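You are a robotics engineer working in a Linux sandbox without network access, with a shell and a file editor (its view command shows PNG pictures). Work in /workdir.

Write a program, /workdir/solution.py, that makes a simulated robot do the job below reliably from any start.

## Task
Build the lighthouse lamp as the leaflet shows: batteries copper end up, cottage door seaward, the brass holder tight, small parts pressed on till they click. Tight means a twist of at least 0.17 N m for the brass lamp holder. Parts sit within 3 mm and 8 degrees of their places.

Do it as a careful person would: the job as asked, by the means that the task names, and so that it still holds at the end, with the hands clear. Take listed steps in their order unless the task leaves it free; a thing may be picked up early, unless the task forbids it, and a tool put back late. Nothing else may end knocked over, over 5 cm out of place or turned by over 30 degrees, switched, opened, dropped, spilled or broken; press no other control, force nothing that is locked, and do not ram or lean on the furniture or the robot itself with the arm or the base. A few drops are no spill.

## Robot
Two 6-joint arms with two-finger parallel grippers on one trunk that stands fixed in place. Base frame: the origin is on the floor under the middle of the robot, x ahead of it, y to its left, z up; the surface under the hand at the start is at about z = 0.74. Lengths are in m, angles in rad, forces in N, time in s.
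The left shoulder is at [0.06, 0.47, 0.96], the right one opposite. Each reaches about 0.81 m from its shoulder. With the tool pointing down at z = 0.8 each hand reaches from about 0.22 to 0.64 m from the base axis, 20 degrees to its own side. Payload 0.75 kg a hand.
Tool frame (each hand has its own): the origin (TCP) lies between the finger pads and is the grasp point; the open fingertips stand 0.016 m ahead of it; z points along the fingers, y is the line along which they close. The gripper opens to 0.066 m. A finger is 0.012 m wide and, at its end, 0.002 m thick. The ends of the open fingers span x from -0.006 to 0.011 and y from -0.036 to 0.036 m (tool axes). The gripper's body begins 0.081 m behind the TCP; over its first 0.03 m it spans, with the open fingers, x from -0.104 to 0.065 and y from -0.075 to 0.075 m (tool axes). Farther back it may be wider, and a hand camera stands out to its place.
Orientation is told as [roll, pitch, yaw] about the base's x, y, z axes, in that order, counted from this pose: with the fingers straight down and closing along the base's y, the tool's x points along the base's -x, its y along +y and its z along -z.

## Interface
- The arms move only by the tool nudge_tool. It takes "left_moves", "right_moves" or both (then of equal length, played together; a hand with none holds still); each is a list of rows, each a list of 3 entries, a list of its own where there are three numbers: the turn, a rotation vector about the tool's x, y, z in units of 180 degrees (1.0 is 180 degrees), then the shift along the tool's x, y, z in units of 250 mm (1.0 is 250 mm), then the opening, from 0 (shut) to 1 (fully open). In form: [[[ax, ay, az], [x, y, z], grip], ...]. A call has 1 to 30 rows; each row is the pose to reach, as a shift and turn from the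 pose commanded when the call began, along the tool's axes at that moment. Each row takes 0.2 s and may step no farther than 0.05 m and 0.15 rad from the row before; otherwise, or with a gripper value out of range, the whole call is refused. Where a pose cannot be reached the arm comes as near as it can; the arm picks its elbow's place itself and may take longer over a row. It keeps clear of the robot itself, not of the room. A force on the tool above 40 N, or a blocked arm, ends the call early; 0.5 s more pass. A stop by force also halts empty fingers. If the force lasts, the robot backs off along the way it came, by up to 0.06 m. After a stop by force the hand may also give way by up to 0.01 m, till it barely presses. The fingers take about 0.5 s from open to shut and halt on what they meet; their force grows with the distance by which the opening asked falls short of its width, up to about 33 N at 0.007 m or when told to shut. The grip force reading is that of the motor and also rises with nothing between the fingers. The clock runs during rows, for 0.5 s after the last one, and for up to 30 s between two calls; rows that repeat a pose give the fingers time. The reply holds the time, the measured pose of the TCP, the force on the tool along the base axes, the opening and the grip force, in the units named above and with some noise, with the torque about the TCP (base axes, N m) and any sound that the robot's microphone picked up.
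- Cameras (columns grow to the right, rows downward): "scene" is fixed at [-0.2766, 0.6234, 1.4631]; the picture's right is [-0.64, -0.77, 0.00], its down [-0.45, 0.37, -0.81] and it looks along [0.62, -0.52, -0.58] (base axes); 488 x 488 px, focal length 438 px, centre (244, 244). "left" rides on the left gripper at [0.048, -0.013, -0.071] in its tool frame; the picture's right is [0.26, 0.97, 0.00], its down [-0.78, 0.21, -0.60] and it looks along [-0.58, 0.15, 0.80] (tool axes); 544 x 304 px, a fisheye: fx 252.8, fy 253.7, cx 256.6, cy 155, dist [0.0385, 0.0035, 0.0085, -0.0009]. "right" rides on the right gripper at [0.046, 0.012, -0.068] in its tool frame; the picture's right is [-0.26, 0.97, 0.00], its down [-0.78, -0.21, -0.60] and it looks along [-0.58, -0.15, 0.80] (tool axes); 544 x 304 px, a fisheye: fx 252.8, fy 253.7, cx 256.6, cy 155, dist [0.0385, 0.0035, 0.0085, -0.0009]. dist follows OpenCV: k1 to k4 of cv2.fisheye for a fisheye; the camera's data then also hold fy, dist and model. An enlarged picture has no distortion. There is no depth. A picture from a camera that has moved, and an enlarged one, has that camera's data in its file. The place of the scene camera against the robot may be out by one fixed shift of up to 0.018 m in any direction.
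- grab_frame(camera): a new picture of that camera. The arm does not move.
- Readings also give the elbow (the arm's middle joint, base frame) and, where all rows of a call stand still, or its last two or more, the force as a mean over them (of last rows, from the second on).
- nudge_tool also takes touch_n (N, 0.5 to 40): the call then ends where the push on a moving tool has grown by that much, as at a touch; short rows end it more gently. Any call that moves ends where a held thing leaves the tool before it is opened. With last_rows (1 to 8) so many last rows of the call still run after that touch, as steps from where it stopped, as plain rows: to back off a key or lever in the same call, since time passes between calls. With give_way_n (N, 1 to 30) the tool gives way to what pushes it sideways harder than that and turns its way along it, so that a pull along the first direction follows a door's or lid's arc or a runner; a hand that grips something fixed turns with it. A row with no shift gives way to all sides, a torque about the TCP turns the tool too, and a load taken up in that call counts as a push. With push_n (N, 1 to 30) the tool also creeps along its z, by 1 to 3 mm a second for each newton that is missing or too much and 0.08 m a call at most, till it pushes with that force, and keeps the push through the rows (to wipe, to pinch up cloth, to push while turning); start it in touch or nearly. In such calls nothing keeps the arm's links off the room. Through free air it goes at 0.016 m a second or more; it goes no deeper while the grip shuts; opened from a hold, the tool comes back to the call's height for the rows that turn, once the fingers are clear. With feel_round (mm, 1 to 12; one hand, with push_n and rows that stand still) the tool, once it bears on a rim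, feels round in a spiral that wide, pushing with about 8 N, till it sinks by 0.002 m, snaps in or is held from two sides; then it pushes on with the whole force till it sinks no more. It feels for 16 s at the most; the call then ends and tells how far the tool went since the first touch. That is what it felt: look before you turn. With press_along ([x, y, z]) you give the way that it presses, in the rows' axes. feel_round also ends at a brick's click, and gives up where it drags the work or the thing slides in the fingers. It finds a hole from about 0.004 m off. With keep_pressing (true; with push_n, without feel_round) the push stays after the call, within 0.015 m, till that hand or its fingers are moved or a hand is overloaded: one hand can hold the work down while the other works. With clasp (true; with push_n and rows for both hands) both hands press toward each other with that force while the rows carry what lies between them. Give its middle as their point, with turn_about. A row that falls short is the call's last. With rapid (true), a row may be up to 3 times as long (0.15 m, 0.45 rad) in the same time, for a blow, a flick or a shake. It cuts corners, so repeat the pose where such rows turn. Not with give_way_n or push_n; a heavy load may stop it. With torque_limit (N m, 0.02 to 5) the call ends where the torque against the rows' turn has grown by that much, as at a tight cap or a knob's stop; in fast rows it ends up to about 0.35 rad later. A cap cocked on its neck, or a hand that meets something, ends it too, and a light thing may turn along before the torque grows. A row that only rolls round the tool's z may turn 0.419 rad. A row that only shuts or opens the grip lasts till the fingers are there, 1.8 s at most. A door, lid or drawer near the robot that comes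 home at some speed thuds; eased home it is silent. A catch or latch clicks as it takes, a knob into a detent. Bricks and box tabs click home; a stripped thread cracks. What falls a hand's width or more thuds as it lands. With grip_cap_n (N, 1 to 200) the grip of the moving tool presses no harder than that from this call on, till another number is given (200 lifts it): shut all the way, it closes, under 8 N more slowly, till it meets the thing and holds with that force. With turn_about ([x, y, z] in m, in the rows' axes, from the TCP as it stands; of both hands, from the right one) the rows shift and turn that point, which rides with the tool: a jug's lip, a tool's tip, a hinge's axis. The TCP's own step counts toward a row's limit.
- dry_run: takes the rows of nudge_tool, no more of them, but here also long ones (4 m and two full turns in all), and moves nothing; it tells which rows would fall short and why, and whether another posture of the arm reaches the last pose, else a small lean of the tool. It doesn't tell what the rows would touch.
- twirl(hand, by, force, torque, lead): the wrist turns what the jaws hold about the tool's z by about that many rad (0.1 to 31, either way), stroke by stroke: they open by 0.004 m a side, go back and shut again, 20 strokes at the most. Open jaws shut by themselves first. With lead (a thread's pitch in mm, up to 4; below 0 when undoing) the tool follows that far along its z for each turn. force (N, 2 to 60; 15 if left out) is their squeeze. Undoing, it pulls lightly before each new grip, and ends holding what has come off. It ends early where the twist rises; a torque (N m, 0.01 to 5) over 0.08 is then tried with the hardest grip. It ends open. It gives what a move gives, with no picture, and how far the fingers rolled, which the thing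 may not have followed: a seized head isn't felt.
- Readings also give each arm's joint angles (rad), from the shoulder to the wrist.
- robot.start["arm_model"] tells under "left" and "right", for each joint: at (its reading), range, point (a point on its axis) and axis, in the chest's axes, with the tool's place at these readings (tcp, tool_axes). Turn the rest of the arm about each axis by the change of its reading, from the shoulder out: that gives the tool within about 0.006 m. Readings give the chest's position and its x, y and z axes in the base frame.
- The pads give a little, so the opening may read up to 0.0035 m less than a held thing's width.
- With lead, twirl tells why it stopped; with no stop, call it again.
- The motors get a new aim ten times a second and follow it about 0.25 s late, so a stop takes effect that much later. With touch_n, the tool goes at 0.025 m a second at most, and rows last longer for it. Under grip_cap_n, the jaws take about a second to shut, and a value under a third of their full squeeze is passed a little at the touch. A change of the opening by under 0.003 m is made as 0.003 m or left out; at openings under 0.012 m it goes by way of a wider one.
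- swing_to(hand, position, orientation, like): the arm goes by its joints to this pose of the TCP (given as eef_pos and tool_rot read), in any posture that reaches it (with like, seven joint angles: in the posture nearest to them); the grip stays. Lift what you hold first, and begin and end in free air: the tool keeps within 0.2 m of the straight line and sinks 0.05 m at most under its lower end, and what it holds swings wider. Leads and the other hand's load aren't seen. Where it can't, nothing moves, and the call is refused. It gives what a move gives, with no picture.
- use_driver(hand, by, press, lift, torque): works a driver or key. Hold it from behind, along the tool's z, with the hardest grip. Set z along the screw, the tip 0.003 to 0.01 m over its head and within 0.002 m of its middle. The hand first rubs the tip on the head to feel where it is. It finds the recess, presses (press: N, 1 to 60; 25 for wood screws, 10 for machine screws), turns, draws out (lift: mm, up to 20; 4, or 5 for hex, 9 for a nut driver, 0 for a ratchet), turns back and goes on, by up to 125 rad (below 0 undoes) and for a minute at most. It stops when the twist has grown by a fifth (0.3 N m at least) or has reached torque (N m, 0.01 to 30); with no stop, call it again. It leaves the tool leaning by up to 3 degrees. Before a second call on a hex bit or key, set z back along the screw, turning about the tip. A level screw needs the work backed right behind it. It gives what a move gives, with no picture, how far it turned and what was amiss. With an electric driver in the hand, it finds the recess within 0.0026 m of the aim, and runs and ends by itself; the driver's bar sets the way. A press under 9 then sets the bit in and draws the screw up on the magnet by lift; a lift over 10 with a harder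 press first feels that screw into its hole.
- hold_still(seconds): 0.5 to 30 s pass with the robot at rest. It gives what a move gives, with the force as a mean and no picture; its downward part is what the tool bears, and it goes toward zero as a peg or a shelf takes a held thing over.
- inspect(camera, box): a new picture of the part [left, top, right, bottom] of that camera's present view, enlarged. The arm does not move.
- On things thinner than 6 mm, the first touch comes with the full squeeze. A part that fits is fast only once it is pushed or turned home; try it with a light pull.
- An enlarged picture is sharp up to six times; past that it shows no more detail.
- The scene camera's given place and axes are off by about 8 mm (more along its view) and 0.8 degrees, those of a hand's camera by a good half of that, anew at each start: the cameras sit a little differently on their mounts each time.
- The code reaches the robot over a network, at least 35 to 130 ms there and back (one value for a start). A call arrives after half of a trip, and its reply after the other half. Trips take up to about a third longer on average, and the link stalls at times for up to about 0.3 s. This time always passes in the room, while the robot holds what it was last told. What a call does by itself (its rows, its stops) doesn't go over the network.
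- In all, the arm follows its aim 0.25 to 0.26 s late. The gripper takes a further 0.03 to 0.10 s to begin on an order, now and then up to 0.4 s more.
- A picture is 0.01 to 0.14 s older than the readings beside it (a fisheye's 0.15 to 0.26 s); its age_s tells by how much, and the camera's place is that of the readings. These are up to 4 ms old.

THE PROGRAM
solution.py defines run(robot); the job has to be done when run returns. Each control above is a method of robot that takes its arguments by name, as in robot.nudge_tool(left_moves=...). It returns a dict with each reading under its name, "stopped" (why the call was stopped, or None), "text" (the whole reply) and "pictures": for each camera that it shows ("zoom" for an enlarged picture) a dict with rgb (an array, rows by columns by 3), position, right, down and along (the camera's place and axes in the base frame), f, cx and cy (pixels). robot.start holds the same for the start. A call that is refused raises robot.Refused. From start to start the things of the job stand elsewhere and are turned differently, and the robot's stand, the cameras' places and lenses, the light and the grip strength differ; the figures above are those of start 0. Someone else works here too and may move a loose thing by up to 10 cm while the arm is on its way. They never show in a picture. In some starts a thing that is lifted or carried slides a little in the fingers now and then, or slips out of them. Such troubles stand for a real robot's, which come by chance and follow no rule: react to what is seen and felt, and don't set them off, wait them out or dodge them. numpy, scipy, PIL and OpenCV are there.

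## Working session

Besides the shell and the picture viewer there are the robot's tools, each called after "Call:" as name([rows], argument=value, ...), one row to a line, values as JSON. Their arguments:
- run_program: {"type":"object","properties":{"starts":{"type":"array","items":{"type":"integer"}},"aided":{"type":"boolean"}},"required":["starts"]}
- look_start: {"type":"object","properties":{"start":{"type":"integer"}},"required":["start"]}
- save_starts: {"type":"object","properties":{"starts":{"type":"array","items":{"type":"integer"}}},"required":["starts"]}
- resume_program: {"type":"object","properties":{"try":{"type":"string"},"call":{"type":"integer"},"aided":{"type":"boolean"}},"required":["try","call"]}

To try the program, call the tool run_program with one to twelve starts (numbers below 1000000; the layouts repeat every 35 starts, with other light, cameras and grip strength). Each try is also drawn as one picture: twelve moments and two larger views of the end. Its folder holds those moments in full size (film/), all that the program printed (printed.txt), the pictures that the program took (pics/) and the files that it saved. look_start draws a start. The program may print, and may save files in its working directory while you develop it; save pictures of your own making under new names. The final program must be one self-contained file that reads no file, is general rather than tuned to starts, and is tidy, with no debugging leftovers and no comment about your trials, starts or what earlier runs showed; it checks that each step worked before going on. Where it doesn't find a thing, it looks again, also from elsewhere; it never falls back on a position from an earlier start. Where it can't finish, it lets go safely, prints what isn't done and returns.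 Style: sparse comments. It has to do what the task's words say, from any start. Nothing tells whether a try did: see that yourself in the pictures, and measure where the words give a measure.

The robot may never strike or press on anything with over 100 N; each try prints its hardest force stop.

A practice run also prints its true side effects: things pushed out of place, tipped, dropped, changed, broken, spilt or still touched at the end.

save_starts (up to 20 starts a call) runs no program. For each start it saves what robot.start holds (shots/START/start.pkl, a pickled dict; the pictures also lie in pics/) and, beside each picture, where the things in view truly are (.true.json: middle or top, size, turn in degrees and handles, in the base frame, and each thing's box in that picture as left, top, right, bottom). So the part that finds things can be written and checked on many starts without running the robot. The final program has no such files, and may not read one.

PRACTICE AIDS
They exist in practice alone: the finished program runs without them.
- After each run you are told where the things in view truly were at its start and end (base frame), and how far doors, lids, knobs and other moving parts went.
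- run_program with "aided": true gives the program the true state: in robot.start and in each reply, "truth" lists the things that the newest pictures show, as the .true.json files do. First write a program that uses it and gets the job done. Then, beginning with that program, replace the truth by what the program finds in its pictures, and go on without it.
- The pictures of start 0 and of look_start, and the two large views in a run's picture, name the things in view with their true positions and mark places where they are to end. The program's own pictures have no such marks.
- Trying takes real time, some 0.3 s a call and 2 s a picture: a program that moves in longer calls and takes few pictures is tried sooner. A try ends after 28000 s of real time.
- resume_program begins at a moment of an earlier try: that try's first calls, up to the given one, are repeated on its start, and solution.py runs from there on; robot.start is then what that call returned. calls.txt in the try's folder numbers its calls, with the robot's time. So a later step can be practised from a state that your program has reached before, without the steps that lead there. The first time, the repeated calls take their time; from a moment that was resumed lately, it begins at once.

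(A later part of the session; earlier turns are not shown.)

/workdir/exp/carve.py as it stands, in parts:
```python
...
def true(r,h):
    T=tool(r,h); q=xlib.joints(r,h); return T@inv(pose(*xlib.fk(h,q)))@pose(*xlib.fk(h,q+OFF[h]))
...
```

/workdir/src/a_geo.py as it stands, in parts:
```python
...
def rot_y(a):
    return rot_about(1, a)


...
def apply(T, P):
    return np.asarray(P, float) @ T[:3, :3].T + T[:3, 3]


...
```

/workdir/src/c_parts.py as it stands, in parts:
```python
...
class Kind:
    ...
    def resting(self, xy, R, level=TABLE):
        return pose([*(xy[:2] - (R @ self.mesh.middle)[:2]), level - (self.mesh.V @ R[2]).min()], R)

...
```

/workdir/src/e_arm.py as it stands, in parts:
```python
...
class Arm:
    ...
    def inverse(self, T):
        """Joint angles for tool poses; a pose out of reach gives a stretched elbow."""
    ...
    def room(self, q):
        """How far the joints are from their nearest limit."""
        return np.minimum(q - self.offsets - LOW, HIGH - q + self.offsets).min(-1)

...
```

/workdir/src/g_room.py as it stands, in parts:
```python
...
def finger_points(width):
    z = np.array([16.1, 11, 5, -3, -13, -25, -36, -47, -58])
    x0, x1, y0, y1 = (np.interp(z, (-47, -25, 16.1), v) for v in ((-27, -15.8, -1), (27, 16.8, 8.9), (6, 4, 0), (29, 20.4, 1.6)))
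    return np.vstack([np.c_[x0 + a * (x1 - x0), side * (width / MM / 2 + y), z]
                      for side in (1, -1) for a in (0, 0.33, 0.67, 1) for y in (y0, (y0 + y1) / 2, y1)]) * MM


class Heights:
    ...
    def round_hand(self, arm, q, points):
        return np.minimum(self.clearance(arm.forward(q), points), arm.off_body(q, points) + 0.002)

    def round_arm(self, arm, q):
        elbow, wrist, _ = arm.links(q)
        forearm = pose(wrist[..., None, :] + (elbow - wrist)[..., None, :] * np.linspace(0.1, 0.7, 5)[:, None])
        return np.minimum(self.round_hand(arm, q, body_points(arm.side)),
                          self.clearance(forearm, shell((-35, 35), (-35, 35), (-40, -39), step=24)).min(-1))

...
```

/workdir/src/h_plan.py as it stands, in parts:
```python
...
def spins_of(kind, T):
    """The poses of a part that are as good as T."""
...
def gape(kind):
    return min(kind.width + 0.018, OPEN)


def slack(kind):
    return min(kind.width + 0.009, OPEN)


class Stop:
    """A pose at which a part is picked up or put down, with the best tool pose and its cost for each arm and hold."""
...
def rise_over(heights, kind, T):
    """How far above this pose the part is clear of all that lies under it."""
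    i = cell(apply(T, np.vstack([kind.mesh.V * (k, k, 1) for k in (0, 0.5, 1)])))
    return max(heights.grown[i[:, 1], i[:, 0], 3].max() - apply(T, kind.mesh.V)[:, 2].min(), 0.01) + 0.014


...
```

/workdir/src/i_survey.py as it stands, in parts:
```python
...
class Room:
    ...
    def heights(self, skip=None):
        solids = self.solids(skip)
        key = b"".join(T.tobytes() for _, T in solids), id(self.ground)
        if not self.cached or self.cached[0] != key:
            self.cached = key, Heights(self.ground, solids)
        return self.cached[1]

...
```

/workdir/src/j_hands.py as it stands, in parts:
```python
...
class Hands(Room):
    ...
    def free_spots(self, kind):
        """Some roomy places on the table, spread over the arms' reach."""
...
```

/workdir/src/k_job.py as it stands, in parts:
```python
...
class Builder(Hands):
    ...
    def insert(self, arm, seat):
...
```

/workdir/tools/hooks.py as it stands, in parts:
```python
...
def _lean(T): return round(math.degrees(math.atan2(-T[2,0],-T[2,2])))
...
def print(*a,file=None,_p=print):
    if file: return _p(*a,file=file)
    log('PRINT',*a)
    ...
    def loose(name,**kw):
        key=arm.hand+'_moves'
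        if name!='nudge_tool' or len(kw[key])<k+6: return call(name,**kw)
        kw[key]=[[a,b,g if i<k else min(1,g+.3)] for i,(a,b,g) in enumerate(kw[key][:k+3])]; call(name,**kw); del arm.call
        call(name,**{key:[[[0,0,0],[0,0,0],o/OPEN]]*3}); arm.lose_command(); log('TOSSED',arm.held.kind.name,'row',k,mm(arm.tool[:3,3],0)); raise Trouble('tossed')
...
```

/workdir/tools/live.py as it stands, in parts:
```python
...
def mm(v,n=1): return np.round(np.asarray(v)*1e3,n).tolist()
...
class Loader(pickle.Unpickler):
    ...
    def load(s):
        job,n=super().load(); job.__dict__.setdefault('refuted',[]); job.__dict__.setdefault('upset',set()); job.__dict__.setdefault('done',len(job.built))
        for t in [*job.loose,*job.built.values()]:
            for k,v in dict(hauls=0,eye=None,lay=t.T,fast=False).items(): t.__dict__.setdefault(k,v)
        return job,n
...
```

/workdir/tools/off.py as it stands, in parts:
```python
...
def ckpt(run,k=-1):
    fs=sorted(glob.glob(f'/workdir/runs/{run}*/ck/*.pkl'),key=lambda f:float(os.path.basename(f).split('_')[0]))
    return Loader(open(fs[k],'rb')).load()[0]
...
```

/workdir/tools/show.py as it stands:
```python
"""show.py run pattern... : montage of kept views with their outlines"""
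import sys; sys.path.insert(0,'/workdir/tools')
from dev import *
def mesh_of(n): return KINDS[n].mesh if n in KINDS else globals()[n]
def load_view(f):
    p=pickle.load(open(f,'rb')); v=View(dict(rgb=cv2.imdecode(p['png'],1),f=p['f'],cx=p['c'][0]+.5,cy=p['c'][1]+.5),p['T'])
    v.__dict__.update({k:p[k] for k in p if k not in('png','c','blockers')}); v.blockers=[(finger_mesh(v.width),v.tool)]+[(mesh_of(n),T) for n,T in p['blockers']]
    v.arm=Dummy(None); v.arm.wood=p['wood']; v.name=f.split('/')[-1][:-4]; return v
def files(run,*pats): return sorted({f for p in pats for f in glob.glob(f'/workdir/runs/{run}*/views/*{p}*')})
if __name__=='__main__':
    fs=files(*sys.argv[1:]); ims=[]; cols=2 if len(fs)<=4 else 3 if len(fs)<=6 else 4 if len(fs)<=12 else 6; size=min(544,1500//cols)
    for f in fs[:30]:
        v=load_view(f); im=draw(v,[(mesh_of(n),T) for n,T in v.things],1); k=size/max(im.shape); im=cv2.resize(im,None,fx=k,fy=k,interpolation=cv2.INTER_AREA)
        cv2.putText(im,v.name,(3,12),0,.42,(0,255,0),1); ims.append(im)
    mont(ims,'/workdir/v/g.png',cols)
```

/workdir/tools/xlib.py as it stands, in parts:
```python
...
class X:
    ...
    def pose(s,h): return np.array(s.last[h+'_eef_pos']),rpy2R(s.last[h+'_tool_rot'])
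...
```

```bash
cd /workdir && cat src/e_arm.py
```

```text
# ---------------------------------------------------------------- arms

OPEN = 0.066
LOW = np.array([-2.4, -1.72, 0.42, -2.1, 0.2, -2.9])
HIGH = np.array([2.4, 1.24, 2.95, 2.1, 2.1, 2.9])
SAG = np.array([0, 2.75, 2.35, 5, 5, 0]) * 1e-3
PLAY = np.array([2.2, 3.6, 2.9, 2.2, 2.8, 2.5]) * 1e-3
DEAD_BAND = np.array([1.2, 2.0, 3.0, 2.5, 2.5, 2.5]) * 1e-3
STIFFNESS = np.array([150.0, 300, 320, 45, 100, 9])


def read_pose(reply, hand):
    return pose(reply[hand + "_eef_pos"], Rotation.from_euler("xyz", reply[hand + "_tool_rot"]).as_matrix() @ DOWN_TOOL)


class Arm:
    """One arm. Poses are true ones: the motors' readings with the joints' offsets put right."""

    def __init__(self, robot, hand, sounds):
        self.robot, self.hand, self.side = robot, hand, 1 if hand == "left" else -1
        self.shoulder = np.array([0.06, 0.47 * self.side, 0.96])
        self.offsets, self.bias, self.way = np.zeros(6), np.zeros(6), np.zeros(6)
        self.reply, self.opening, self.sounds = robot.start, OPEN, sounds
        self.held = self.hold = self.wood = None
        self.command, self.synced = read_pose(robot.start, hand), False
        self.told_mount = inv(self.command) @ camera_pose(robot.start["pictures"][hand])
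        self.lens, self.mount = robot.start["pictures"][hand], self.told_mount

    def links(self, q):
        upper = rot_z(q[..., 0]) @ rot_y(q[..., 1])
        fore = upper @ rot_y(q[..., 2])
        R = fore @ rot_z(q[..., 3]) @ rot_y(q[..., 4]) @ rot_z(q[..., 5])
        elbow = self.shoulder + upper @ (0.06, 0, 0.3)
        wrist = elbow + 0.3 * fore[..., 2]
        return elbow, wrist, pose(wrist + 0.1997 * R[..., 2], R)

    def forward(self, q):
        return self.links(q)[2]

    def inverse(self, T):
        """Joint angles for tool poses; a pose out of reach gives a stretched elbow."""
        w = T[..., :3, 3] - 0.1997 * T[..., :3, 2] - self.shoulder
        a, b, kink = math.hypot(0.06, 0.3), 0.3, math.atan2(0.06, 0.3)
        d = np.linalg.norm(w, axis=-1)
        q0 = np.arctan2(w[..., 1], w[..., 0])
        q1 = np.arccos(w[..., 2] / d) - np.arccos(np.clip((a * a + d * d - b * b) / (2 * a * d), -1, 1)) - kink
        q2 = math.pi - np.arccos(np.clip((a * a + b * b - d * d) / (2 * a * b), -1, 1)) + kink
        M = rot_y(-q1 - q2) @ rot_z(-q0) @ T[..., :3, :3]
        return np.stack([q0, q1, q2, np.arctan2(M[..., 1, 2], M[..., 0, 2]), np.arccos(np.clip(M[..., 2, 2], -1, 1)),
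                         np.arctan2(M[..., 2, 1], -M[..., 2, 0])], -1)

    def room(self, q):
        """How far the joints are from their nearest limit."""
        return np.minimum(q - self.offsets - LOW, HIGH - q + self.offsets).min(-1)

    def off_body(self, q, points):
        """How far points of the hand keep from the robot's stand, as the robot itself reckons it."""
        T = self.forward(q - self.offsets)
        if T[..., 0, 3].min(initial=1) > 0.38:
            return 1.0
        x, y, z = np.moveaxis(T[..., :3, :3] @ points.T + T[..., :3, 3:], -2, 0)
        column = np.maximum(np.hypot(x - self.shoulder[0], y - self.shoulder[1]) - 0.118, z - 1.03)
        return np.minimum(np.maximum(x - 0.191, z - 0.84), column).min(-1)

    def tucked(self, q):
        """The arm drawn in and up, facing the same way."""
        return np.array([q[0], -0.35, 1.95, *q[3:]])

    def jacobian(self, q):
        return np.array([gap(self.forward(q + 1e-5 * e), self.forward(q)) for e in np.eye(6)]).T / 1e-5

    @property
    def joints(self):
        return self.inverse(read_pose(self.reply, self.hand)) + self.offsets

    @property
    def tool(self):
        return self.forward(self.joints)

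    @property
    def width(self):
        return self.reply[self.hand + "_gripper_width"]

    @property
    def empty(self):
        return self.width < (self.opening + 0.006 if self.opening else 0.0008)

    def lead(self, q, way):
        """How far the command has to be ahead of joints that move this way, for weight and friction."""
        elbow, wrist, T = self.links(q)
        forearm = unit(wrist - elbow)
        across = np.array([-math.sin(q[0]), math.cos(q[0]), 0])
        hand = np.cross(0.71 * T[:3, 2], -UP)
        lower = hand + np.cross(12.4 * (wrist - elbow), -UP)
        whole = lower + np.cross(21.2 * (elbow - self.shoulder), -UP)
        weight = np.array([0, whole @ across, lower @ across, hand @ forearm, hand @ unit(np.cross(forearm, T[:3, 2])), 0])
        return way * (PLAY + 0.48 * SAG * np.abs(weight)) - SAG * weight

    def call(self, name, **options):
        try:
            reply = getattr(self.robot, name)(**options)
        except self.robot.Refused as refusal:
            raise Trouble(f"the {self.hand} arm refused a move: {refusal}") from None
        self.sounds.extend(re.findall("[a-z]+", " ".join(re.findall("heard:(.*)", reply["text"]))))
        if name != "inspect":
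            self.reply = reply
        return reply

    def send(self, commands, **options):
        """Plays commanded poses, with rows put in where they are too far apart."""
        rows = []
        for A, B in zip([self.command, *commands], commands):
            step = gap(B, A)
            rows += list(between(A, B, max(1, math.ceil(norm(step[:3]) / 0.048), math.ceil(norm(step[3:]) / 0.145))))
        for k in range(0, len(rows), 30):
            steps = [inv(self.command) @ T for T in rows[k:k + 30]]
            moves = [[(rotvec(T[:3, :3]) / math.pi).tolist(), (T[:3, 3] / 0.25).tolist(), self.opening / OPEN] for T in steps]
            self.call("nudge_tool", **{self.hand + "_moves": moves}, **options)
            self.command = rows[k:k + 30][-1]
            if self.reply["stopped"] or "out of reach" in self.reply["text"]:
                self.lose_command()
                return False
        return True

    def lose_command(self):
        self.synced = False
        self.command = self.forward(self.joints - self.offsets + self.lead(self.joints, 0))

    def sync(self):
        """Makes the commanded pose known again; for free air only."""
        if not self.synced:
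            self.command = self.forward(self.joints - self.offsets + self.lead(self.joints, 0))
            turn = Rotation.from_matrix(self.command[:3, :3] @ DOWN_TOOL).as_euler("xyz")
            self.call("swing_to", hand=self.hand, position=self.command[:3, 3].tolist(), orientation=turn.tolist(),
                      like=list(self.reply[self.hand + "_joint angles"]))
            self.synced, self.bias = not self.reply["stopped"], np.zeros(6)

    def give(self, q, force):
        """How far the joints yield to a force downward."""
        return -force * self.jacobian(q)[2] / STIFFNESS

    def follow(self, path, learn=True, force=0.0):
        """Runs through joint angles, one row each, with the command leading by what the joints will trail."""
        last, push = self.joints, self.give(path[-1], force)
        commands, far = [], np.abs(path[-1] - last).max() > 0.3
        for q in path + push:
            self.way = np.where(np.abs(q - last) > DEAD_BAND, np.sign(q - last), self.way)
            commands.append(self.forward(q - self.offsets + self.lead(q, self.way) + self.bias * (not far)))
            last = np.where((q - last) * self.way > 0, q, last)
        if not self.send(commands + commands[-1:] * 3) or norm(gap(self.tool, self.forward(path[-1]))[:3]) > 0.03:
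            self.lose_command()
            raise Trouble(f"the {self.hand} arm was held up")
        if learn and not force:
            self.bias = self.bias * (not far) + (0.6 if far else 0.35) * np.clip(path[-1] - self.joints, -0.012, 0.012)

    def line(self, T, step=0.02, learn=True, force=0.0):
        """Moves straight to T, by so much a row."""
        change = gap(T, self.tool)
        count = max(1, math.ceil(norm(change[:3]) / step), math.ceil(norm(change[3:]) / 0.13))
        path = self.inverse(between(self.tool, T, count))
        if self.room(path).min() < -0.14 or np.abs(np.diff(path, axis=0, prepend=[self.joints])).max() > 0.7:
            raise Trouble(f"the {self.hand} arm cannot reach")
        self.follow(path, learn, force)

    def settle(self, T, tries=3):
        for _ in range(tries):
            if norm((self.tool - T)[:3, 3] * (1, 1, 0.6)) < 0.001:
                break
            self.line(T)

    def sink(self, T, radius):
        """Goes down to T with a light push, while the wrist takes the tool round in small circles."""
        t = np.linspace(0, 1, 19)[1:]
        path = self.inverse(shifted(T, np.outer(np.maximum(1 - 2.5 * t, 0), UP) * (self.tool[2, 3] - T[2, 3])))
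        circles = np.c_[np.cos(16 * t), np.sin(16 * t), 0 * t] * radius * np.minimum(4 * np.minimum(t, 1 - t), 1)[:, None]
        path[:, 3:] += circles @ np.linalg.inv(self.jacobian(path[-1])[[0, 1, 5], 3:]).T
        self.follow(path, force=1.5)

    def press(self, T, force, sway=0.0):
        """Leans on what the tool touches at T, and rocks it to and fro in all directions by sway."""
        q = self.inverse(T)
        push = self.give(q, force)
        self.way = np.clip(push / PLAY, -1, 1)
        command = self.forward(q - self.offsets + self.lead(q, self.way) + push)
        rocking = shifted(command, sway * np.repeat(rot_z(2.75 * np.arange(8 * bool(sway)))[:, 0], 3, 0))
        return self.send([*between(self.command, command, 3), *rocking, command, command])

    def swing(self, start, goal):
        """The joint angles on the way from start to goal, about a row apart."""
        ends = self.forward(np.linspace(start, goal, 9))
        shift = np.linalg.norm(np.diff(ends[:, :3, 3], axis=0), axis=1).max()
        turn = np.linalg.norm(np.diff(ends[:, :3, :3], axis=0), axis=(1, 2)).max() / math.sqrt(2)
        return np.linspace(start, goal, math.ceil(8 * max(shift / 0.042, turn / 0.13) + 1e-6) + 1)[1:]

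    def fingers(self, opening, **options):
        self.opening = min(max(opening, 0.0), OPEN)
        self.send([self.command] * 2, **options)

    def look(self, target=None, radius=1.0):
        """An enlarged picture round a point, or a wide one, with the camera's true pose."""
        centre, half = np.array([256.0, 140.0]), 140.0
        if target is not None:
            v = apply(inv(self.tool @ self.mount), target)
            off = angle(v, UP)
            centre = np.array([self.lens["cx"], self.lens["cy"]]) + self.lens["f"] * off * (1 + 0.04 * off * off) * unit(v[:2])
            half = np.clip(self.lens["f"] * radius / norm(v), 42, 140)
        centre = np.clip(centre, 10, (534, 294))
        box = np.clip([*(centre - half), *(centre + half)], 0, (544, 304, 544, 304))
        picture = self.call("inspect", camera=self.hand, box=box.tolist())["pictures"]["zoom"]
        view = View(picture)
        view.arm, view.width, view.read = self, self.width, self.inverse(view.T @ inv(self.told_mount))
        return self.aim(view)

    def aim(self, view):
        view.tool = self.forward(view.read + self.offsets)
        view.T, view.blockers = view.tool @ self.mount, [(finger_mesh(view.width), view.tool)]
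        return view
```

```bash
cd /workdir && awk '$1>=536 && $1<=640' runs/044_start29/log.txt | grep -v "line z" | cut -c1-220 | head -60; echo; awk '$1>=100 && $1<=350' runs/044_start29/log.txt | grep -E "boat|PRINT" | cut -c1-220 | head -40
```

```text
536   refit chimney 1.0 [0.7, 0.9, 0.0] [-0.2, 0.1, -0.0] up [-1. -0.  0.]
542   hold 0.91 146 w 13.8 [0.4, 0.0, 0.4] [-0.0, 0.0, 0.0] at [5.0, 0.0, 12.4] lean -30
544 TOSSED chimney row 4 [323.0, -193.0, 782.0]
544   TROUBLE in advance : tossed
544 PRINT Setback: tossed.
547   base 0.95 380 [0.0, 0.7, -0.1] [0.2, -0.0, -0.0]
549   SEATED roof 0.97 [-0.7, -1.2, 0.4] [0.1, -0.2, -0.1] []
553   SOUGHT [('chimney', [343.0, -224.0, 750.0], 0, np.float64(0.94))] missing []
555   refit chimney 0.93 [-1.3, -0.0, 0.9] [-0.3, -0.4, 0.0] up [ 0. -0.  1.]
555 PLAN chimney [342.0, -224.0, 750.0] 180 right lean -37 halt ([408.0, -440.0], 90) 6.0s
557   refit chimney 0.96 [0.3, -0.4, 0.3] [0.2, 0.2, -0.0] up [ 0. -0. -1.]
562   hold 0.98 358 w 13.8 [0.6, 0.1, 0.4] [-0.0, 0.1, 0.1] at [4.9, 0.1, 17.3] lean -37
562   TROUBLE in advance : the chimney cannot be set down as it is held
562 PRINT Setback: the chimney cannot be set down as it is held.
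563   UNLOAD chimney w 13.8
571   base 0.94 457 [-0.1, -0.5, -0.4] [0.2, -0.2, 0.0]
573   SEATED roof 0.93 [-0.8, -0.8, 0.1] [0.3, -0.3, -0.1] []
573 PLAN chimney [408.0, -450.0, 750.0] 180 right lean -38 halt ([487.0, -441.0], 90) 7.3s
575   refit chimney 0.96 [0.5, 0.2, 0.1] [-0.2, 0.1, 0.0] up [ 0. -0. -1.]
580   hold 0.99 362 w 13.8 [0.5, 0.1, 0.6] [0.2, 0.1, 0.1] at [4.0, 0.1, 17.2] lean -37
580   TROUBLE in advance : the chimney cannot be set down as it is held
580 PRINT Setback: the chimney cannot be set down as it is held.
581   UNLOAD chimney w 13.8
589   base 0.97 445 [0.4, 0.1, 0.2] [0.3, -0.1, -0.2]
591   SEATED roof 0.97 [-0.7, -0.8, 0.3] [0.2, -0.3, 0.1] []
591 PLAN chimney [360.0, -300.0, 750.0] 180 right lean -37 halt ([408.0, -440.0], 90) 3.7s
593   refit chimney 0.98 [0.4, -1.6, 0.4] [-0.1, 0.2, 0.0] up [ 0. -0. -1.]
601   hold 0.98 356 w 13.8 [0.2, 0.1, 0.2] [-0.0, -0.0, -0.0] at [4.2, 0.1, 16.7] lean -37
601   TROUBLE in advance : the chimney cannot be set down as it is held
601 PRINT Setback: the chimney cannot be set down as it is held.
602   UNLOAD chimney w 13.8
610   base 0.94 455 [-0.4, -0.1, -0.4] [0.2, -0.2, 0.2]
612   SEATED roof 0.92 [-0.5, -1.0, 0.3] [0.5, -0.3, -0.0] []
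612 PLAN chimney [408.0, -450.0, 750.0] 180 right lean -37 halt ([487.0, -441.0], 90) 5.0s
614   refit chimney 0.96 [1.5, -0.4, 0.1] [-0.2, 0.2, -0.0] up [ 0. -0. -1.]
619   hold 0.99 366 w 13.8 [0.6, 0.1, 0.4] [-0.2, 0.1, -0.1] at [4.9, 0.1, 16.4] lean -38
619   TROUBLE in advance : the chimney cannot be set down as it is held
619 PRINT Setback: the chimney cannot be set down as it is held.
620   UNLOAD chimney w 13.8
628   base 0.89 423 [0.0, 0.1, -0.0] [0.2, -0.1, -0.0]
630   SEATED roof 0.97 [-0.8, -0.8, 0.2] [0.2, -0.3, -0.1] []
630 PLAN chimney [360.0, -300.0, 750.0] 180 right lean -37 halt ([408.0, -440.0], 90) 4.4s
632   refit chimney 0.96 [-0.4, -0.8, 0.1] [0.2, 0.0, -0.0] up [ 0. -0. -1.]
637   hold 0.99 367 w 13.8 [0.6, 0.1, 0.6] [0.1, 0.1, 0.1] at [5.5, 0.1, 16.1] lean -37
637   TROUBLE in advance : the chimney cannot be set down as it is held
637 PRINT Setback: the chimney cannot be set down as it is held.
638   UNLOAD chimney w 13.8

102   refit boat 0.89 [-0.1, -0.0, 1.7] [-0.1, 0.2, -0.2] up [0.01 0.01 1.  ]
108 PRINT Setback: the boat was missed.
181   SOUGHT [('boat', [733.0, -500.0, 752.0], 125, np.float64(0.61))] missing []
264 PRINT Setback: the buoy has moved.
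323 PLAN boat [733.0, -500.0, 752.0] 125 NONE 0.0s
323 HAUL boat [733.0, -500.0, 752.0] 125 None 0.2s
326 PRINT Setback: the finial is not where it was.
330 PLAN boat [733.0, -500.0, 752.0] 125 NONE 0.0s
330 HAUL boat [733.0, -500.0, 752.0] 125 None 0.5s
343 PLAN boat [733.0, -500.0, 752.0] 125 NONE 0.0s
343 HAUL boat [733.0, -500.0, 752.0] 125 None 0.3s
343   TROUBLE in advance : the boat cannot be brought to its place
343 PRINT Setback: the boat cannot be brought to its place.
349   SOUGHT [('boat', [703.0, -538.0, 750.0], 180, np.float64(0.58))] missing []
349 PLAN boat [703.0, -538.0, 750.0] 180 NONE 0.0s
349 HAUL boat [703.0, -538.0, 750.0] 180 None 0.3s
349   TROUBLE in advance : the boat cannot be brought to its place
349 PRINT Setback: the boat cannot be brought to its place.
```

```bash
cd /workdir && awk '$1>=305 && $1<=560' runs/044_start28/log.txt | grep -v "line z" | cut -c1-220 | head -40; echo; awk '$1>=1150 && $1<=1300' runs/044_start31/log.txt | grep -v "line z" | cut -c1-220 | head -30
```

```text
306   refit cottage 0.98 [2.5, -2.5, 0.4] [0.1, 0.1, 0.2] up [-0.  0.  1.]
314   hold 0.98 632 w 49.2 [-0.7, -0.1, 0.6] [-0.5, -0.1, -0.2] at [2.6, -0.1, 8.8] lean 38
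316 TOSSED cottage row 7 [426.0, 49.0, 913.0]
316   TROUBLE in advance : tossed
316 PRINT Setback: tossed.
319   base 0.87 710 [0.2, -1.3, -0.2] [-0.0, -0.1, 0.0]
391   SOUGHT [('cottage', [484.0, 25.0, 766.0], 89, np.float64(0.56))] missing []
391 PLAN cottage [484.0, 25.0, 766.0] 89 NONE 0.1s
391 HAUL cottage [484.0, 25.0, 766.0] 89 ('left', 'lean', 53, 'closing', array([-0.11,  0.02, -0.99]), 'at', [-30.0, 17.0, 29.0], 0.066) 1.9s
394   TROUBLE in confirm : the cottage is not where it was
394   TROUBLE in advance : the cottage is not where it was
394 PRINT Setback: the cottage is not where it was.
396   base 0.92 761 [0.1, 0.9, -0.1] [0.1, -0.1, -0.1]
467   SOUGHT [('cottage', [464.0, 8.0, 766.0], 92, np.float64(0.42))] missing []
467 PLAN cottage [464.0, 8.0, 766.0] 92 NONE 0.0s
467 HAUL cottage [464.0, 8.0, 766.0] 92 ('left', 'lean', 53, 'closing', array([0.09, 0.03, 1.  ]), 'at', [-3.0, -0.0, 30.0], 0.066) 0.7s
471   TROUBLE in confirm : the cottage is not where it was
471   TROUBLE in advance : the cottage is not where it was
471 PRINT Setback: the cottage is not where it was.
473   base 0.91 803 [-0.3, -0.4, 0.1] [-0.1, -0.0, 0.1]
544   SOUGHT [('cottage', [468.0, 16.0, 770.0], 2, np.float64(0.43))] missing []
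546   TROUBLE in confirm : the cottage is not where it was
546   TROUBLE in advance : the cottage is not where it was
546 PRINT Setback: the cottage is not where it was.
548   base 0.88 697 [0.3, -0.4, -0.2] [0.0, -0.1, 0.0]

1152   base 0.76 272 [0.2, 0.2, 0.1] [0.1, -0.2, -0.1]
1154   SEATED ring 51 0.86 [-1.9, -0.1, 0.3] [0.1, 0.1, -0.0] []
1156   SOUGHT [('ring 47', [453.0, 223.0, 762.0], 95, np.float64(0.9))] missing []
1156 PLAN ring 47 [453.0, 223.0, 762.0] 95 left lean 35 halt None 0.1s
1158   refit ring 47 0.95 [-1.5, -2.2, -0.3] [0.0, -0.0, 0.4] up [-1.    0.   -0.09]
1163   hold 0.89 624 w 44.3 [-1.5, -0.8, 0.4] [-0.1, 0.0, -0.2] at [3.2, -0.8, 6.8] lean 36
1165 TOSSED ring 47 row 5 [458.0, 114.0, 850.0]
1165   TROUBLE in advance : tossed
1165 PRINT Setback: tossed.
1168   base 0.88 281 [-0.1, -0.1, -0.1] [0.1, -0.0, 0.1]
1170   SEATED ring 51 0.84 [-2.2, -0.2, 0.9] [0.0, 0.2, -0.0] []
1172   SOUGHT [('ring 47', [450.0, 120.0, 762.0], 93, np.float64(0.59))] missing []
1172 PLAN ring 47 [450.0, 120.0, 762.0] 93 left lean 27 halt ([444.0, 223.0], 95) 3.7s
1174   TROUBLE in confirm : the ring 47 is not where it was
1174   TROUBLE in advance : the ring 47 is not where it was
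1174 PRINT Setback: the ring 47 is not where it was.
1176   base 0.78 339 [0.4, 0.1, -0.2] [0.1, -0.2, -0.0]
1178   SEATED ring 51 0.86 [-1.9, 0.1, 0.3] [0.1, 0.1, -0.0] []
1249   SOUGHT [('ring 47', [465.0, 125.0, 754.0], 1, np.float64(0.62))] missing []
1249 PLAN ring 47 [465.0, 125.0, 754.0] 1 left lean 23 halt None 0.1s
1252   TROUBLE in confirm : the ring 47 is not where it was
1252   TROUBLE in advance : the ring 47 is not where it was
1252 PRINT Setback: the ring 47 is not where it was.
1254   base 0.78 337 [-0.1, -0.1, -0.1] [0.0, -0.2, -0.0]
1256   SEATED ring 51 0.78 [-1.7, 0.1, 0.3] [0.1, 0.1, -0.0] []
1262   TROUBLE in seek : the ring 47 is not to be found
1262   TROUBLE in advance : the ring 47 is not to be found
1262 PRINT Setback: the ring 47 is not to be found.
1264   base 0.77 332 [-0.1, 0.1, -0.3] [0.0, -0.1, -0.0]
1266   SEATED ring 51 0.85 [-1.7, -0.1, 0.3] [0.1, 0.1, -0.0] []
```

```bash
cd /workdir && awk '$1>=98 && $1<=112' runs/044_start29/log.txt | cut -c1-260; awk '$1>=343 && $1<=450' runs/044_start29/log.txt | grep -E "boat|PRINT" | cut -c1-220 | head; python3 tools/show.py 044_start29 0102_ 0103 0104 0105 0106 0107 0108; python3 - <<'E'
import json
t=json.load(open('/workdir/shots/29/pics/000_scene.true.json')) if False else None
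import glob
for f in glob.glob('/workdir/shots/29/**/*.true.json',recursive=True):
    d=json.load(open(f))
    for x in (d if isinstance(d,list) else d.get('things',d)):
        if 'boat' in str(x): print(f[-30:],str(x)[:300])
E
```

```text
98 base [410.9, 0.9] -0.0006602237932524654 [[-12.6, 7.3, -6.5, 46.9, 6.6, -4.6], [-8.5, 4.0, -4.5, 21.2, 2.4, -0.7]]
98 FOUND 19 chimney:1.00 cottage:0.96 dome:0.97 buoy:1.00 roof:0.97 ring 43:0.91 ring 55:0.93 holder:0.93 ring 47:0.94 ring 51:0.92 ring 59:0.91 boat:0.97 battery:0.86 battery:0.88 gallery:0.88 battery:0.85 finial:0.88 glass:0.71 bulb:0.62 [('LEAFLET', [651.0,
99 CHECKPOINT 0  t 194.1
99 HAUL boat [219.0, 20.0, 751.0] 1 ('left', 'lean', -23, 'closing', array([ 1.  , -0.02, -0.02]), 'at', [0.0, 1.0, 20.0], 0.034) 0.3s
102   refit boat 0.89 [-0.1, -0.0, 1.7] [-0.1, 0.2, -0.2] up [0.01 0.01 1.  ]
108 PRINT Setback: the boat was missed.
110   base 0.96 728 [-0.0, 0.5, 0.1] [-0.0, 0.1, -0.0]
110 HAUL bulb [200.0, -185.0, 748.0] 90 None 0.1s
343 PLAN boat [733.0, -500.0, 752.0] 125 NONE 0.0s
343 HAUL boat [733.0, -500.0, 752.0] 125 None 0.3s
343   TROUBLE in advance : the boat cannot be brought to its place
343 PRINT Setback: the boat cannot be brought to its place.
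349   SOUGHT [('boat', [703.0, -538.0, 750.0], 180, np.float64(0.58))] missing []
349 PLAN boat [703.0, -538.0, 750.0] 180 NONE 0.0s
349 HAUL boat [703.0, -538.0, 750.0] 180 None 0.3s
349   TROUBLE in advance : the boat cannot be brought to its place
349 PRINT Setback: the boat cannot be brought to its place.
423   SOUGHT [('boat', [217.0, 21.0, 751.0], 1, np.float64(0.95))] missing []
```

View /workdir/v/g.png

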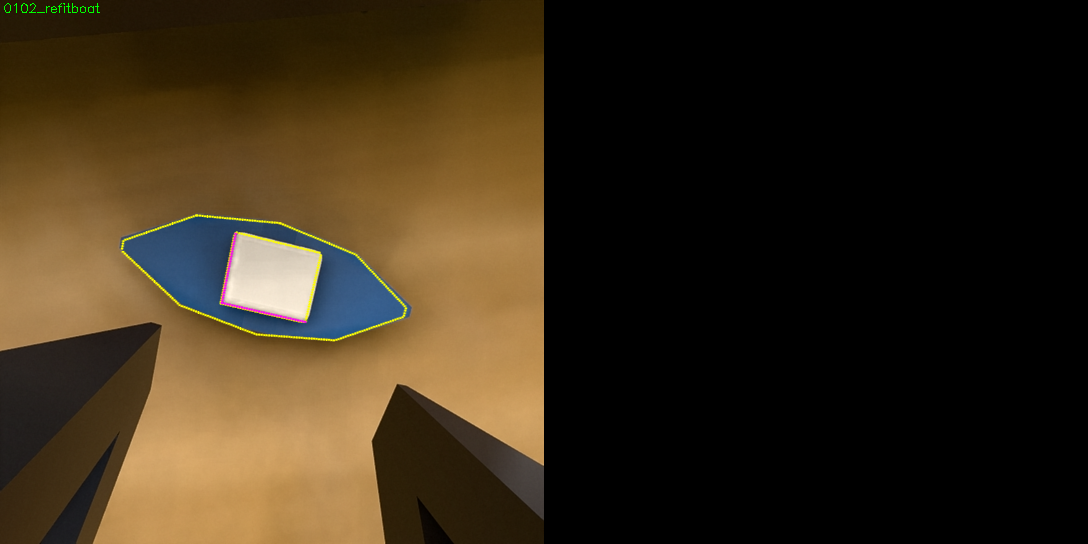

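```bash
cd /workdir && cat src/f_see.py; awk '$1>=108 && $1<=185' runs/044_start29/log.txt | cut -c1-200 | head; sed -n 108,120p runs/044_start29/calls.txt | cut -c1-160
```

```text
# ---------------------------------------------------------------- finding things

def on_table(P):
    return (P[..., 0] > 0.15) & (P[..., 0] < 0.86) & (np.abs(P[..., 1]) < 0.78)


def grounded(mesh, T):
    """The pose, set on the table if it is about that high."""
    low = apply(T, mesh.V)[:, 2].min() - TABLE
    return shifted(T, -UP * low * (low < 0.005))


def judge(view, thing):
    """The share of the thing that is in view, and how well the colours there agree."""
    u, paint, _ = view.render(thing.mesh, thing.T)
    if not len(u):
        return 0.0, 0.0
    seen = cv2.remap(view.free, u[None].astype(np.float32), None, cv2.INTER_NEAREST)[0] > 0
    return seen.mean(), view.support(u, paint)[0] / max((seen & (paint != "any")).sum(), 1)


def guesses(view, kind, rest, centre, area, level):
    """The poses of a kind at rest that best cover a patch of its paint, with the evidence for each."""
    found, spot = [], view.on_level(centre, level + kind.mesh.middle[2])
    for R in kind.headings(rest):
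        T = kind.resting(spot, R, level)
        u, paint, each = view.render(kind.mesh, T, 60 if kind.name == "rack" else 16)
        u, paint = u[paint != "any"], paint[paint != "any"]
        if not 0.3 < len(u) * each / area < 12:
            break
        reach = 0.3 * np.ptp(u, axis=0).max() + 2
        shifts = centre - u.mean(0) + np.mgrid[-1:1:13j, -1:1:13j].reshape(2, -1).T * reach
        if kind.name == "rack":
            shifts = centre - u
        score = view.support(u + shifts[:, None], paint) * each
        middle = apply(T, kind.mesh.middle)
        found.append((score.max(), shifted(T, view.on_level(view.pixel(middle) + shifts[score.argmax()], middle[2]) - middle)))
    return sorted(found, key=lambda item: -item[0])


def slid(view, mesh, T, reach, plane=np.eye(3)[:2]):
    """The pose, slid in a plane to where the mesh's paints fit best, and the evidence for it there."""
    u, paint, each = view.render(mesh, T)
    if not len(u):
        return T, 0.0
    middle, shifts = apply(T, mesh.middle), np.mgrid[-1:1:21j, -1:1:21j].reshape(2, -1).T @ plane * reach
    score = view.support(u + (view.pixel(middle + shifts) - view.pixel(middle))[:, None], paint)
    return shifted(T, shifts[score >= score.max() - 0.02 * len(u)].mean(0)), score.max() * each


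def spot_things(view, kinds, upset, keep=2, level=TABLE):
    """Everything in a picture that looks like one of these kinds, of which the upset ones may have fallen.
    So many guesses are kept for each patch, kind and way to rest."""
    found = []
    for paint in {kind.paint for kind in kinds}:
        evidence = np.maximum(view.evidence[paint], view.evidence[{"navy": "blue", "brass": "yellow"}.get(paint, paint)])
        patches = cv2.morphologyEx((evidence > 0.6).astype(np.uint8), cv2.MORPH_CLOSE, np.ones((3, 3)))
        _, _, stats, centres = cv2.connectedComponentsWithStats(patches)
        for area, centre in zip(stats[1:, 4], centres[1:]):
            spot = view.on_level(centre, level + 0.015)
            true_area = area * (apply(inv(view.T), spot)[2] / view.f / MM) ** 2
            if not on_table(spot) or not 40 < true_area < 9000 or area < 25:
                continue
            tries = [(score, kind, T) for kind in kinds if kind.paint == paint for rest in kind.rests[:None if kind in upset else kind.usual]
                     for score, T in guesses(view, kind, rest, centre, area, level)[:keep]]
            most = max([item[0] for item in tries] + [0.4 * area])
            for score, kind, T in tries:
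                if score > 0.7 * most:
                    reach = np.clip(0.003 * view.f / norm(spot - view.T[:3, 3]), 5, 14)
                    fit = Fit(view, kind.mesh, T, [0.005, 0.005, 0.0012, 0.01, 0.01, 0.2], (reach, 0.6 * reach, 3), count=150)
                    thing = Thing(kind, fit.T)
                    thing.eye = view.T[:3, 3]
                    share, agreement = judge(view, thing)
                    thing.quality = fit.score * max(agreement, 0) ** 0.5 * min(1, score / most) * np.interp(share, (0.45, 0.6, 0.9), (0, 0.8, 1))
                    thing.T = grounded(kind.mesh, fit.T)
                    if thing.quality > 0.4:
                        found.append(thing)
    return found


def same(a, b):
    return a.kind is b.kind and norm(a.middle - b.middle) < 0.016


def doubts(thing, refuted):
    return sum(same(thing, other) and abs(thing.tilt - other.tilt) < 0.5 for other in refuted)


def choose(sightings, counts, refuted):
    """The things that the sightings, a list for each picture, best agree on; less trust goes to refuted ones."""
    def votes(thing):
        total = sum(max([other.quality ** 6 for other in things if same(thing, other)] + [0]) for things in sightings)
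        return (total + 0.5 * thing.quality ** 6) * 0.1 ** doubts(thing, refuted)

    def apart(thing, other):
        off_sight = norm(np.cross(other.middle - thing.eye, unit(thing.middle - thing.eye)))
        return off_sight > 0.012 and norm((other.middle - thing.middle)[:2]) > 0.8 * (other.kind.size[1] + thing.kind.size[1]) + 0.004

    chosen = []
    for thing in sorted((thing for things in sightings for thing in things), key=votes, reverse=True):
        if sum(other.kind is thing.kind for other in chosen) < counts[thing.kind] and all(apart(thing, other) for other in chosen):
            chosen.append(thing)
    return chosen


108 PRINT Setback: the boat was missed.
110   base 0.96 728 [-0.0, 0.5, 0.1] [-0.0, 0.1, -0.0]
110 HAUL bulb [200.0, -185.0, 748.0] 90 None 0.1s
181   SOUGHT [('boat', [733.0, -500.0, 752.0], 125, np.float64(0.61))] missing []
181 PLAN battery [541.0, -111.0, 765.0] 0 right lean 8 halt None 0.2s
183   refit battery 0.86 [-2.4, -1.5, -1.3] [-0.2, 0.3, 0.0] up [0. 0. 1.]
108 212.1 s nudge_tool
109 214.2 s nudge_tool
110 214.2 s inspect
111 219.1 s nudge_tool
112 219.1 s inspect
113 221.5 s nudge_tool
114 221.5 s inspect
115 224.6 s nudge_tool
116 224.7 s inspect
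117 231.2 s nudge_tool
118 231.2 s inspect
119 234.6 s nudge_tool
120 234.7 s inspect
```

```bash
cd /workdir && cat src/d_view.py
```

```text
# ---------------------------------------------------------------- pictures

# Against the table's colour: redness, blueness and log brightness, then their spreads.
PAINTS = {
    "white": (-0.10, 0.28, 0.30, 0.035, 0.07, 0.28), "cream": (-0.07, -0.06, 0.35, 0.035, 0.12, 0.15),
    "slate": (-0.19, 0.50, -0.13, 0.035, 0.07, 0.17), "black": (-0.12, 0.45, -1.00, 0.08, 0.22, 0.22),
    "hole": (0.00, 0.00, -0.90, 0.06, 0.16, 0.20),
    "red": (0.85, 0.14, -0.50, 0.16, 0.16, 0.22), "copper": (0.31, -0.32, -0.40, 0.09, 0.17, 0.22),
    "brass": (0.00, -0.55, -0.40, 0.07, 0.22, 0.27), "yellow": (0.02, -0.75, -0.15, 0.05, 0.20, 0.20),
    "navy": (-0.22, 1.00, -0.55, 0.11, 0.18, 0.17), "blue": (-0.42, 1.00, -0.30, 0.09, 0.16, 0.20),
    "land": (-0.30, -0.10, -0.12, 0.035, 0.07, 0.17), "sea": (-0.38, 0.66, 0.12, 0.035, 0.06, 0.15)}


def likeness(colours, mean, spread):
    distance = sum(np.square((colour - m) / s) for colour, m, s in zip(colours, mean, spread))
    return -3 * np.log(1 + distance / 4) - np.log(spread[0] * spread[1] * spread[2], dtype=np.float32)


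class View:
    """An undistorted picture with the camera's pose T, and the things that may hide others."""

    def __init__(self, picture, T=None):
        self.rgb, self.f = picture["rgb"], picture["f"]
        self.c = np.array([picture["cx"], picture["cy"]]) - 0.5
        self.T, self.blockers = camera_pose(picture) if T is None else T, []

    def tones(self):
        smooth = cv2.GaussianBlur(self.rgb.astype(np.float32), (0, 0), 0.8)
        return cv2.transform(smooth, np.float32([[0.33, 0.34, 0.33], [1, -1, 0], [0.5, 0.5, -1]]))

    def shed(self):
        """Drops the large layers, which can be worked out again."""
        for layer in ("tones", "evidence"):
            vars(self).pop(layer, None)

    def weigh_colours(self, spared=()):
        """For each paint, how much likelier it is than the table at each pixel; nothing where the blockers are."""
        r, g, b = (c / float(wood) for c, wood in zip(cv2.split(cv2.GaussianBlur(self.rgb.astype(np.float32), (0, 0), 0.8)), self.arm.wood))
        level = (r + g + b) / 3 + 0.25
        w = np.log(level / 1.25)
        colours, shade = ((r - g) / level + 0.085 * w, (b - g) / level - 0.27 * w, w), np.clip(-w, 0, 0.7)
        table = likeness(colours, (0.008, -0.01, 0), (0.02 + 0.03 * shade, 0.05 + 0.12 * shade, 0.22))
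        self.evidence = {name: np.clip(likeness(colours, v[:3], v[3:]) - table, -4, 14) for name, v in PAINTS.items()}
        beaten = np.maximum(functools.reduce(np.maximum, self.evidence.values()) - 5, 0)
        for name, evidence in self.evidence.items():
            self.evidence[name] = np.clip((evidence - beaten) / 3, -1, 1)
        self.evidence["any"], self.free = np.zeros_like(w), np.ones(w.shape, np.uint8)
        self.bare = (np.abs(colours[0]) < 0.075) & (np.abs(colours[1]) < 0.17) & (np.abs(w) < 0.45)
        self.white = self.evidence["white"] > 0.3
        self.ignore(self.blockers[:1])
        self.ignore(self.blockers[1:], spared=spared)

    def ignore(self, things, margin=2, spared=()):
        self.free &= (1 - cv2.dilate(self.mask(things), np.ones((2 * margin + 1,) * 2))) | self.mask(spared)
        for evidence in vars(self).get("evidence", {}).values():
            evidence *= self.free

    def mask(self, things):
        image = np.zeros(self.rgb.shape[:2], np.uint8)
        for mesh, T in things:
            corners = np.clip(self.pixel(apply(T, mesh.V)), -9000, 9000).round().astype(np.int32)
            for face in corners[mesh.F[mesh.facing(apply(inv(T), self.T[:3, 3]))]]:
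                cv2.fillConvexPoly(image, face, 1)
        return image

    def render(self, mesh, T, across=20):
        """A grid of pixels on the mesh, their paints, and the area that each stands for."""
        u = self.pixel(apply(T, mesh.V))
        low, size = u.min(0), np.ptp(u, axis=0)
        step = max(1.0, math.sqrt(size.prod()) / across)
        grid = low + step * (np.mgrid[:size[0] / step, :size[1] / step].reshape(2, -1).T + 0.5)
        depth, face = mesh.cast(apply(inv(T), self.T[:3, 3]), self.ray(grid) @ T[:3, :3])
        return grid[depth < 9], mesh.paint[face[depth < 9]], step * step

    def support(self, u, paint):
        """The evidence for these paints at these pixels, which may be stacked along a first axis."""
        u, out = np.reshape(u, (-1, len(paint), 2)).astype(np.float32), 0
        for name in np.unique(paint):
            out += cv2.remap(self.evidence[name], u[:, paint == name], None, cv2.INTER_NEAREST).sum(1)
        return out

    def pixel(self, P):
        v = apply(inv(self.T), P)
        return self.c + self.f * v[..., :2] / np.maximum(v[..., 2:], 1e-3)

    def ray(self, u):
        d = (np.asarray(u, float) - self.c) / self.f
        return np.concatenate([d, np.ones(d.shape[:-1] + (1,))], -1) @ self.T[:3, :3].T

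    def on_level(self, u, z):
        d = self.ray(u)
        return self.T[:3, 3] + d * (z - self.T[2, 3]) / np.minimum(d[..., 2:], -1e-3)

    def inside(self, u, margin=3):
        return np.all((u > margin) & (u < np.array(self.rgb.shape[1::-1]) - 1 - margin), axis=-1)

    def hidden(self, P, things, slack=0.0008):
        eye, out = self.T[:3, 3], np.zeros(len(P), bool)
        for mesh, T in things:
            rays = (P - eye) @ T[:3, :3]
            out |= mesh.cast(apply(inv(T), eye), rays)[0] < 1 - slack / np.linalg.norm(rays, axis=1)
        return out

    def outline(self, mesh, T, count=400):
        """Points, directions and weights along the mesh's visible edges, in its own frame."""
        A, B, weight = mesh.edges(apply(inv(T), self.T[:3, 3]))
        length = np.minimum(np.linalg.norm(self.pixel(apply(T, A)) - self.pixel(apply(T, B)), axis=1), 1500)
        ends = np.cumsum(length)
        at = np.arange(1, ends[-1], max(2.5, ends[-1] / (2.5 * count)))
        k = np.searchsorted(ends, at)
        P = B[k] + (A[k] - B[k]) * ((ends[k] - at) / length[k])[:, None]
        keep = np.flatnonzero(self.inside(self.pixel(apply(T, P))))
        keep = keep[~self.hidden(apply(T, P[keep]), [(mesh, T)] + self.blockers)]
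        return P[keep], (B - A)[k[keep]], weight[k[keep]]

    def sample(self, image, u):
        u = u.astype(np.float32)
        return cv2.remap(image, u[..., 0], u[..., 1], cv2.INTER_LINEAR, borderMode=cv2.BORDER_REPLICATE)

    def find_edges(self, u, n, reach):
        """Offsets and strengths of the four clearest edges along each normal."""
        s = np.arange(-int(reach) - 3, int(reach) + 4)
        along = n[:, ::-1] * (1, -1)
        line = sum(self.sample(self.tones, (u + k * along)[:, None] + s[None, :, None] * n[:, None]) for k in (-1.5, 0, 1.5))
        g = np.linalg.norm(line[:, 2:] - line[:, :-2], axis=2) / 3
        a, b, c = g[:, :-2], g[:, 1:-1], g[:, 2:]
        height = np.where((b > a) & (b >= c), b, 0) / (line[:, 2:-2, 0] / 3 + 25)
        offset = s[2:-2] + 0.5 * (a - c) / np.minimum(a - 2 * b + c, -1e-6)
        best = np.argsort(-height, axis=1)[:, :4]
        return np.take_along_axis(offset, best, 1), np.take_along_axis(height, best, 1)

    def edge_rows(self, mesh, T, reach, count=400):
        """Linear equations for a step of T from the edges found near the outline."""
        P, D, weight = self.outline(mesh, T, count)
        if len(P) < 8:
            return np.zeros((0, 6)), np.zeros((0, 4)), np.zeros((0, 4)), np.zeros(0)
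        W = apply(T, P)
        u = self.pixel(W)
        t = self.pixel(apply(T, P + D * 1e-3)) - u
        n = t[:, ::-1] * (1, -1) / np.maximum(np.linalg.norm(t, axis=1), 1e-12)[:, None]
        offset, height = self.find_edges(u, n, reach)
        v = apply(inv(self.T), W)
        g = (np.c_[n, -np.sum(n * v[:, :2], axis=1) / v[:, 2]] * (self.f / v[:, 2:])) @ self.T[:3, :3].T
        return np.c_[g, np.cross(W - T[:3, 3], g)], offset, height, weight


def camera_pose(picture):
    u, _, v = np.linalg.svd(np.array([picture["right"], picture["down"], picture["along"]], float).T)
    return pose(picture["position"], u @ v)


class Fit:
    """A pose fitted to a picture's edges; score is the share of the outline that lies on an edge."""

    def __init__(self, view, mesh, T, spread, reaches=(12, 6, 3), start=None, axes=None, count=400):
        B = np.kron(np.eye(2), np.eye(3) if axes is None else axes)
        prior = B @ np.diag(1 / np.square(spread)) @ B.T
        self.T, self.score, self.count, self.info = T if start is None else start, 0.0, 0, np.zeros((6, 6))
        fine = max(0.7, 0.5 * mesh.rough * view.f / norm(apply(T, mesh.middle) - view.T[:3, 3]))
        for reach in np.maximum(reaches, 3 * fine):
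            J, offset, height, weight = view.edge_rows(mesh, self.T, reach, count)
            if not len(J):
                self.score = 0.0
                return
            trust = np.clip(height / 0.04 - 0.4, 0, 1) * np.sqrt(height / np.maximum(height.max(1), 1e-6)[:, None])
            step, off = np.zeros(6), gap(self.T, T)
            for sigma in np.maximum(reach * np.array([0.6, 0.45, 0.33, 0.25, 0.2, 0.2]), fine):
                like = trust * np.exp(-0.5 * ((offset - (J @ step)[:, None]) / sigma) ** 2)
                total = like.sum(1)
                aim = (like * offset).sum(1) / np.maximum(total, 1e-9)
                w = weight * total / (total + 0.15) / (sigma ** 2 * max(1.0, len(J) / 150))
                self.info = (J.T * w) @ J
                step = np.linalg.solve(self.info + prior, (J.T * w) @ aim - prior @ off)
            self.T = moved(self.T, step)
            hit = ((np.abs(offset - (J @ step)[:, None]) < 2.2 * fine) & (trust > 0.3)).any(1)
            self.score, self.count = float(hit @ weight / weight.sum()), int(hit.sum())
```

```bash
cd /workdir && cat > exp/why_chim.py <<'E'
import sys; sys.path.insert(0,'/workdir/tools')
from off import *
job=ckpt('044_start29',-1)
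th=[t for t in job.loose if t.kind.name=='chimney'][0]; kind=th.kind
th.T=kind.resting(np.array([.342,-.224]),rot_y(math.pi))
goal=job.goal(SEATS[job.done]); print(SEATS[job.done].kind.name)
H=job.heights(th)
arm,tool,halt=live._plan(job.arms,H,th,goal,lambda:job.free_spots(kind))
print(arm.hand,live._lean(tool),mm(halt.T[:3,3]),halt.T[:3,2].round(2))
hold=inv(tool)@th.T
print('hold grip',mm(apply(hold,kind.grip)))
job.loose.remove(th); H=job.heights()
for dz in (0,.0005,.0013,.002):
  for op,bo,rise in ((gape(kind),True,.025),(slack(kind),False,rise_over(H,kind,halt.T))):
    h=pose([.0009*bool(dz),0,dz])@hold
    st=Stop([arm],H,kind,halt.T,h[None],op,rise,bo); 
    tools=(spins_of(kind,halt.T)@inv(h))
    q=arm.inverse(tools)
    print(dz,op,st.costs,[live._lean(t) for t in tools],arm.room(q).round(2),mm(H.round_hand(arm,q,finger_points(op))),mm(H.round_arm(arm,q)))
E
python3 exp/why_chim.py
```

```text
chimney
right -38 [408.0, -440.0, 747.5] [-0. -1.  0.]
hold grip [4.0, -0.0, 16.0]
0 0.033 [[inf]] [-128, 53] [-0.32  0.39] [-66.69999694824219, -21.899999618530273] [-124.5999984741211, -49.20000076293945]
0 0.024 [[inf]] [-128, 53] [-0.32  0.39] [-62.79999923706055, -18.0] [-124.5999984741211, -49.20000076293945]
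0.0005 0.033 [[inf]] [-128, 53] [-0.32  0.4 ] [-67.19999694824219, -21.299999237060547] [-125.0999984741211, -48.70000076293945]
0.0005 0.024 [[inf]] [-128, 53] [-0.32  0.4 ] [-63.29999923706055, -17.399999618530273] [-125.0999984741211, -48.70000076293945]
0.0013 0.033 [[inf]] [-128, 53] [-0.32  0.4 ] [-67.5, -21.100000381469727] [-125.4000015258789, -48.400001525878906]
0.0013 0.024 [[inf]] [-128, 53] [-0.32  0.4 ] [-63.599998474121094, -17.200000762939453] [-125.4000015258789, -48.400001525878906]
0.002 0.033 [[inf]] [-128, 53] [-0.33  0.4 ] [-67.69999694824219, -20.899999618530273] [-125.5999984741211, -48.20000076293945]
0.002 0.024 [[inf]] [-128, 53] [-0.33  0.4 ] [-63.79999923706055, -17.0] [-125.5999984741211, -48.20000076293945]
```

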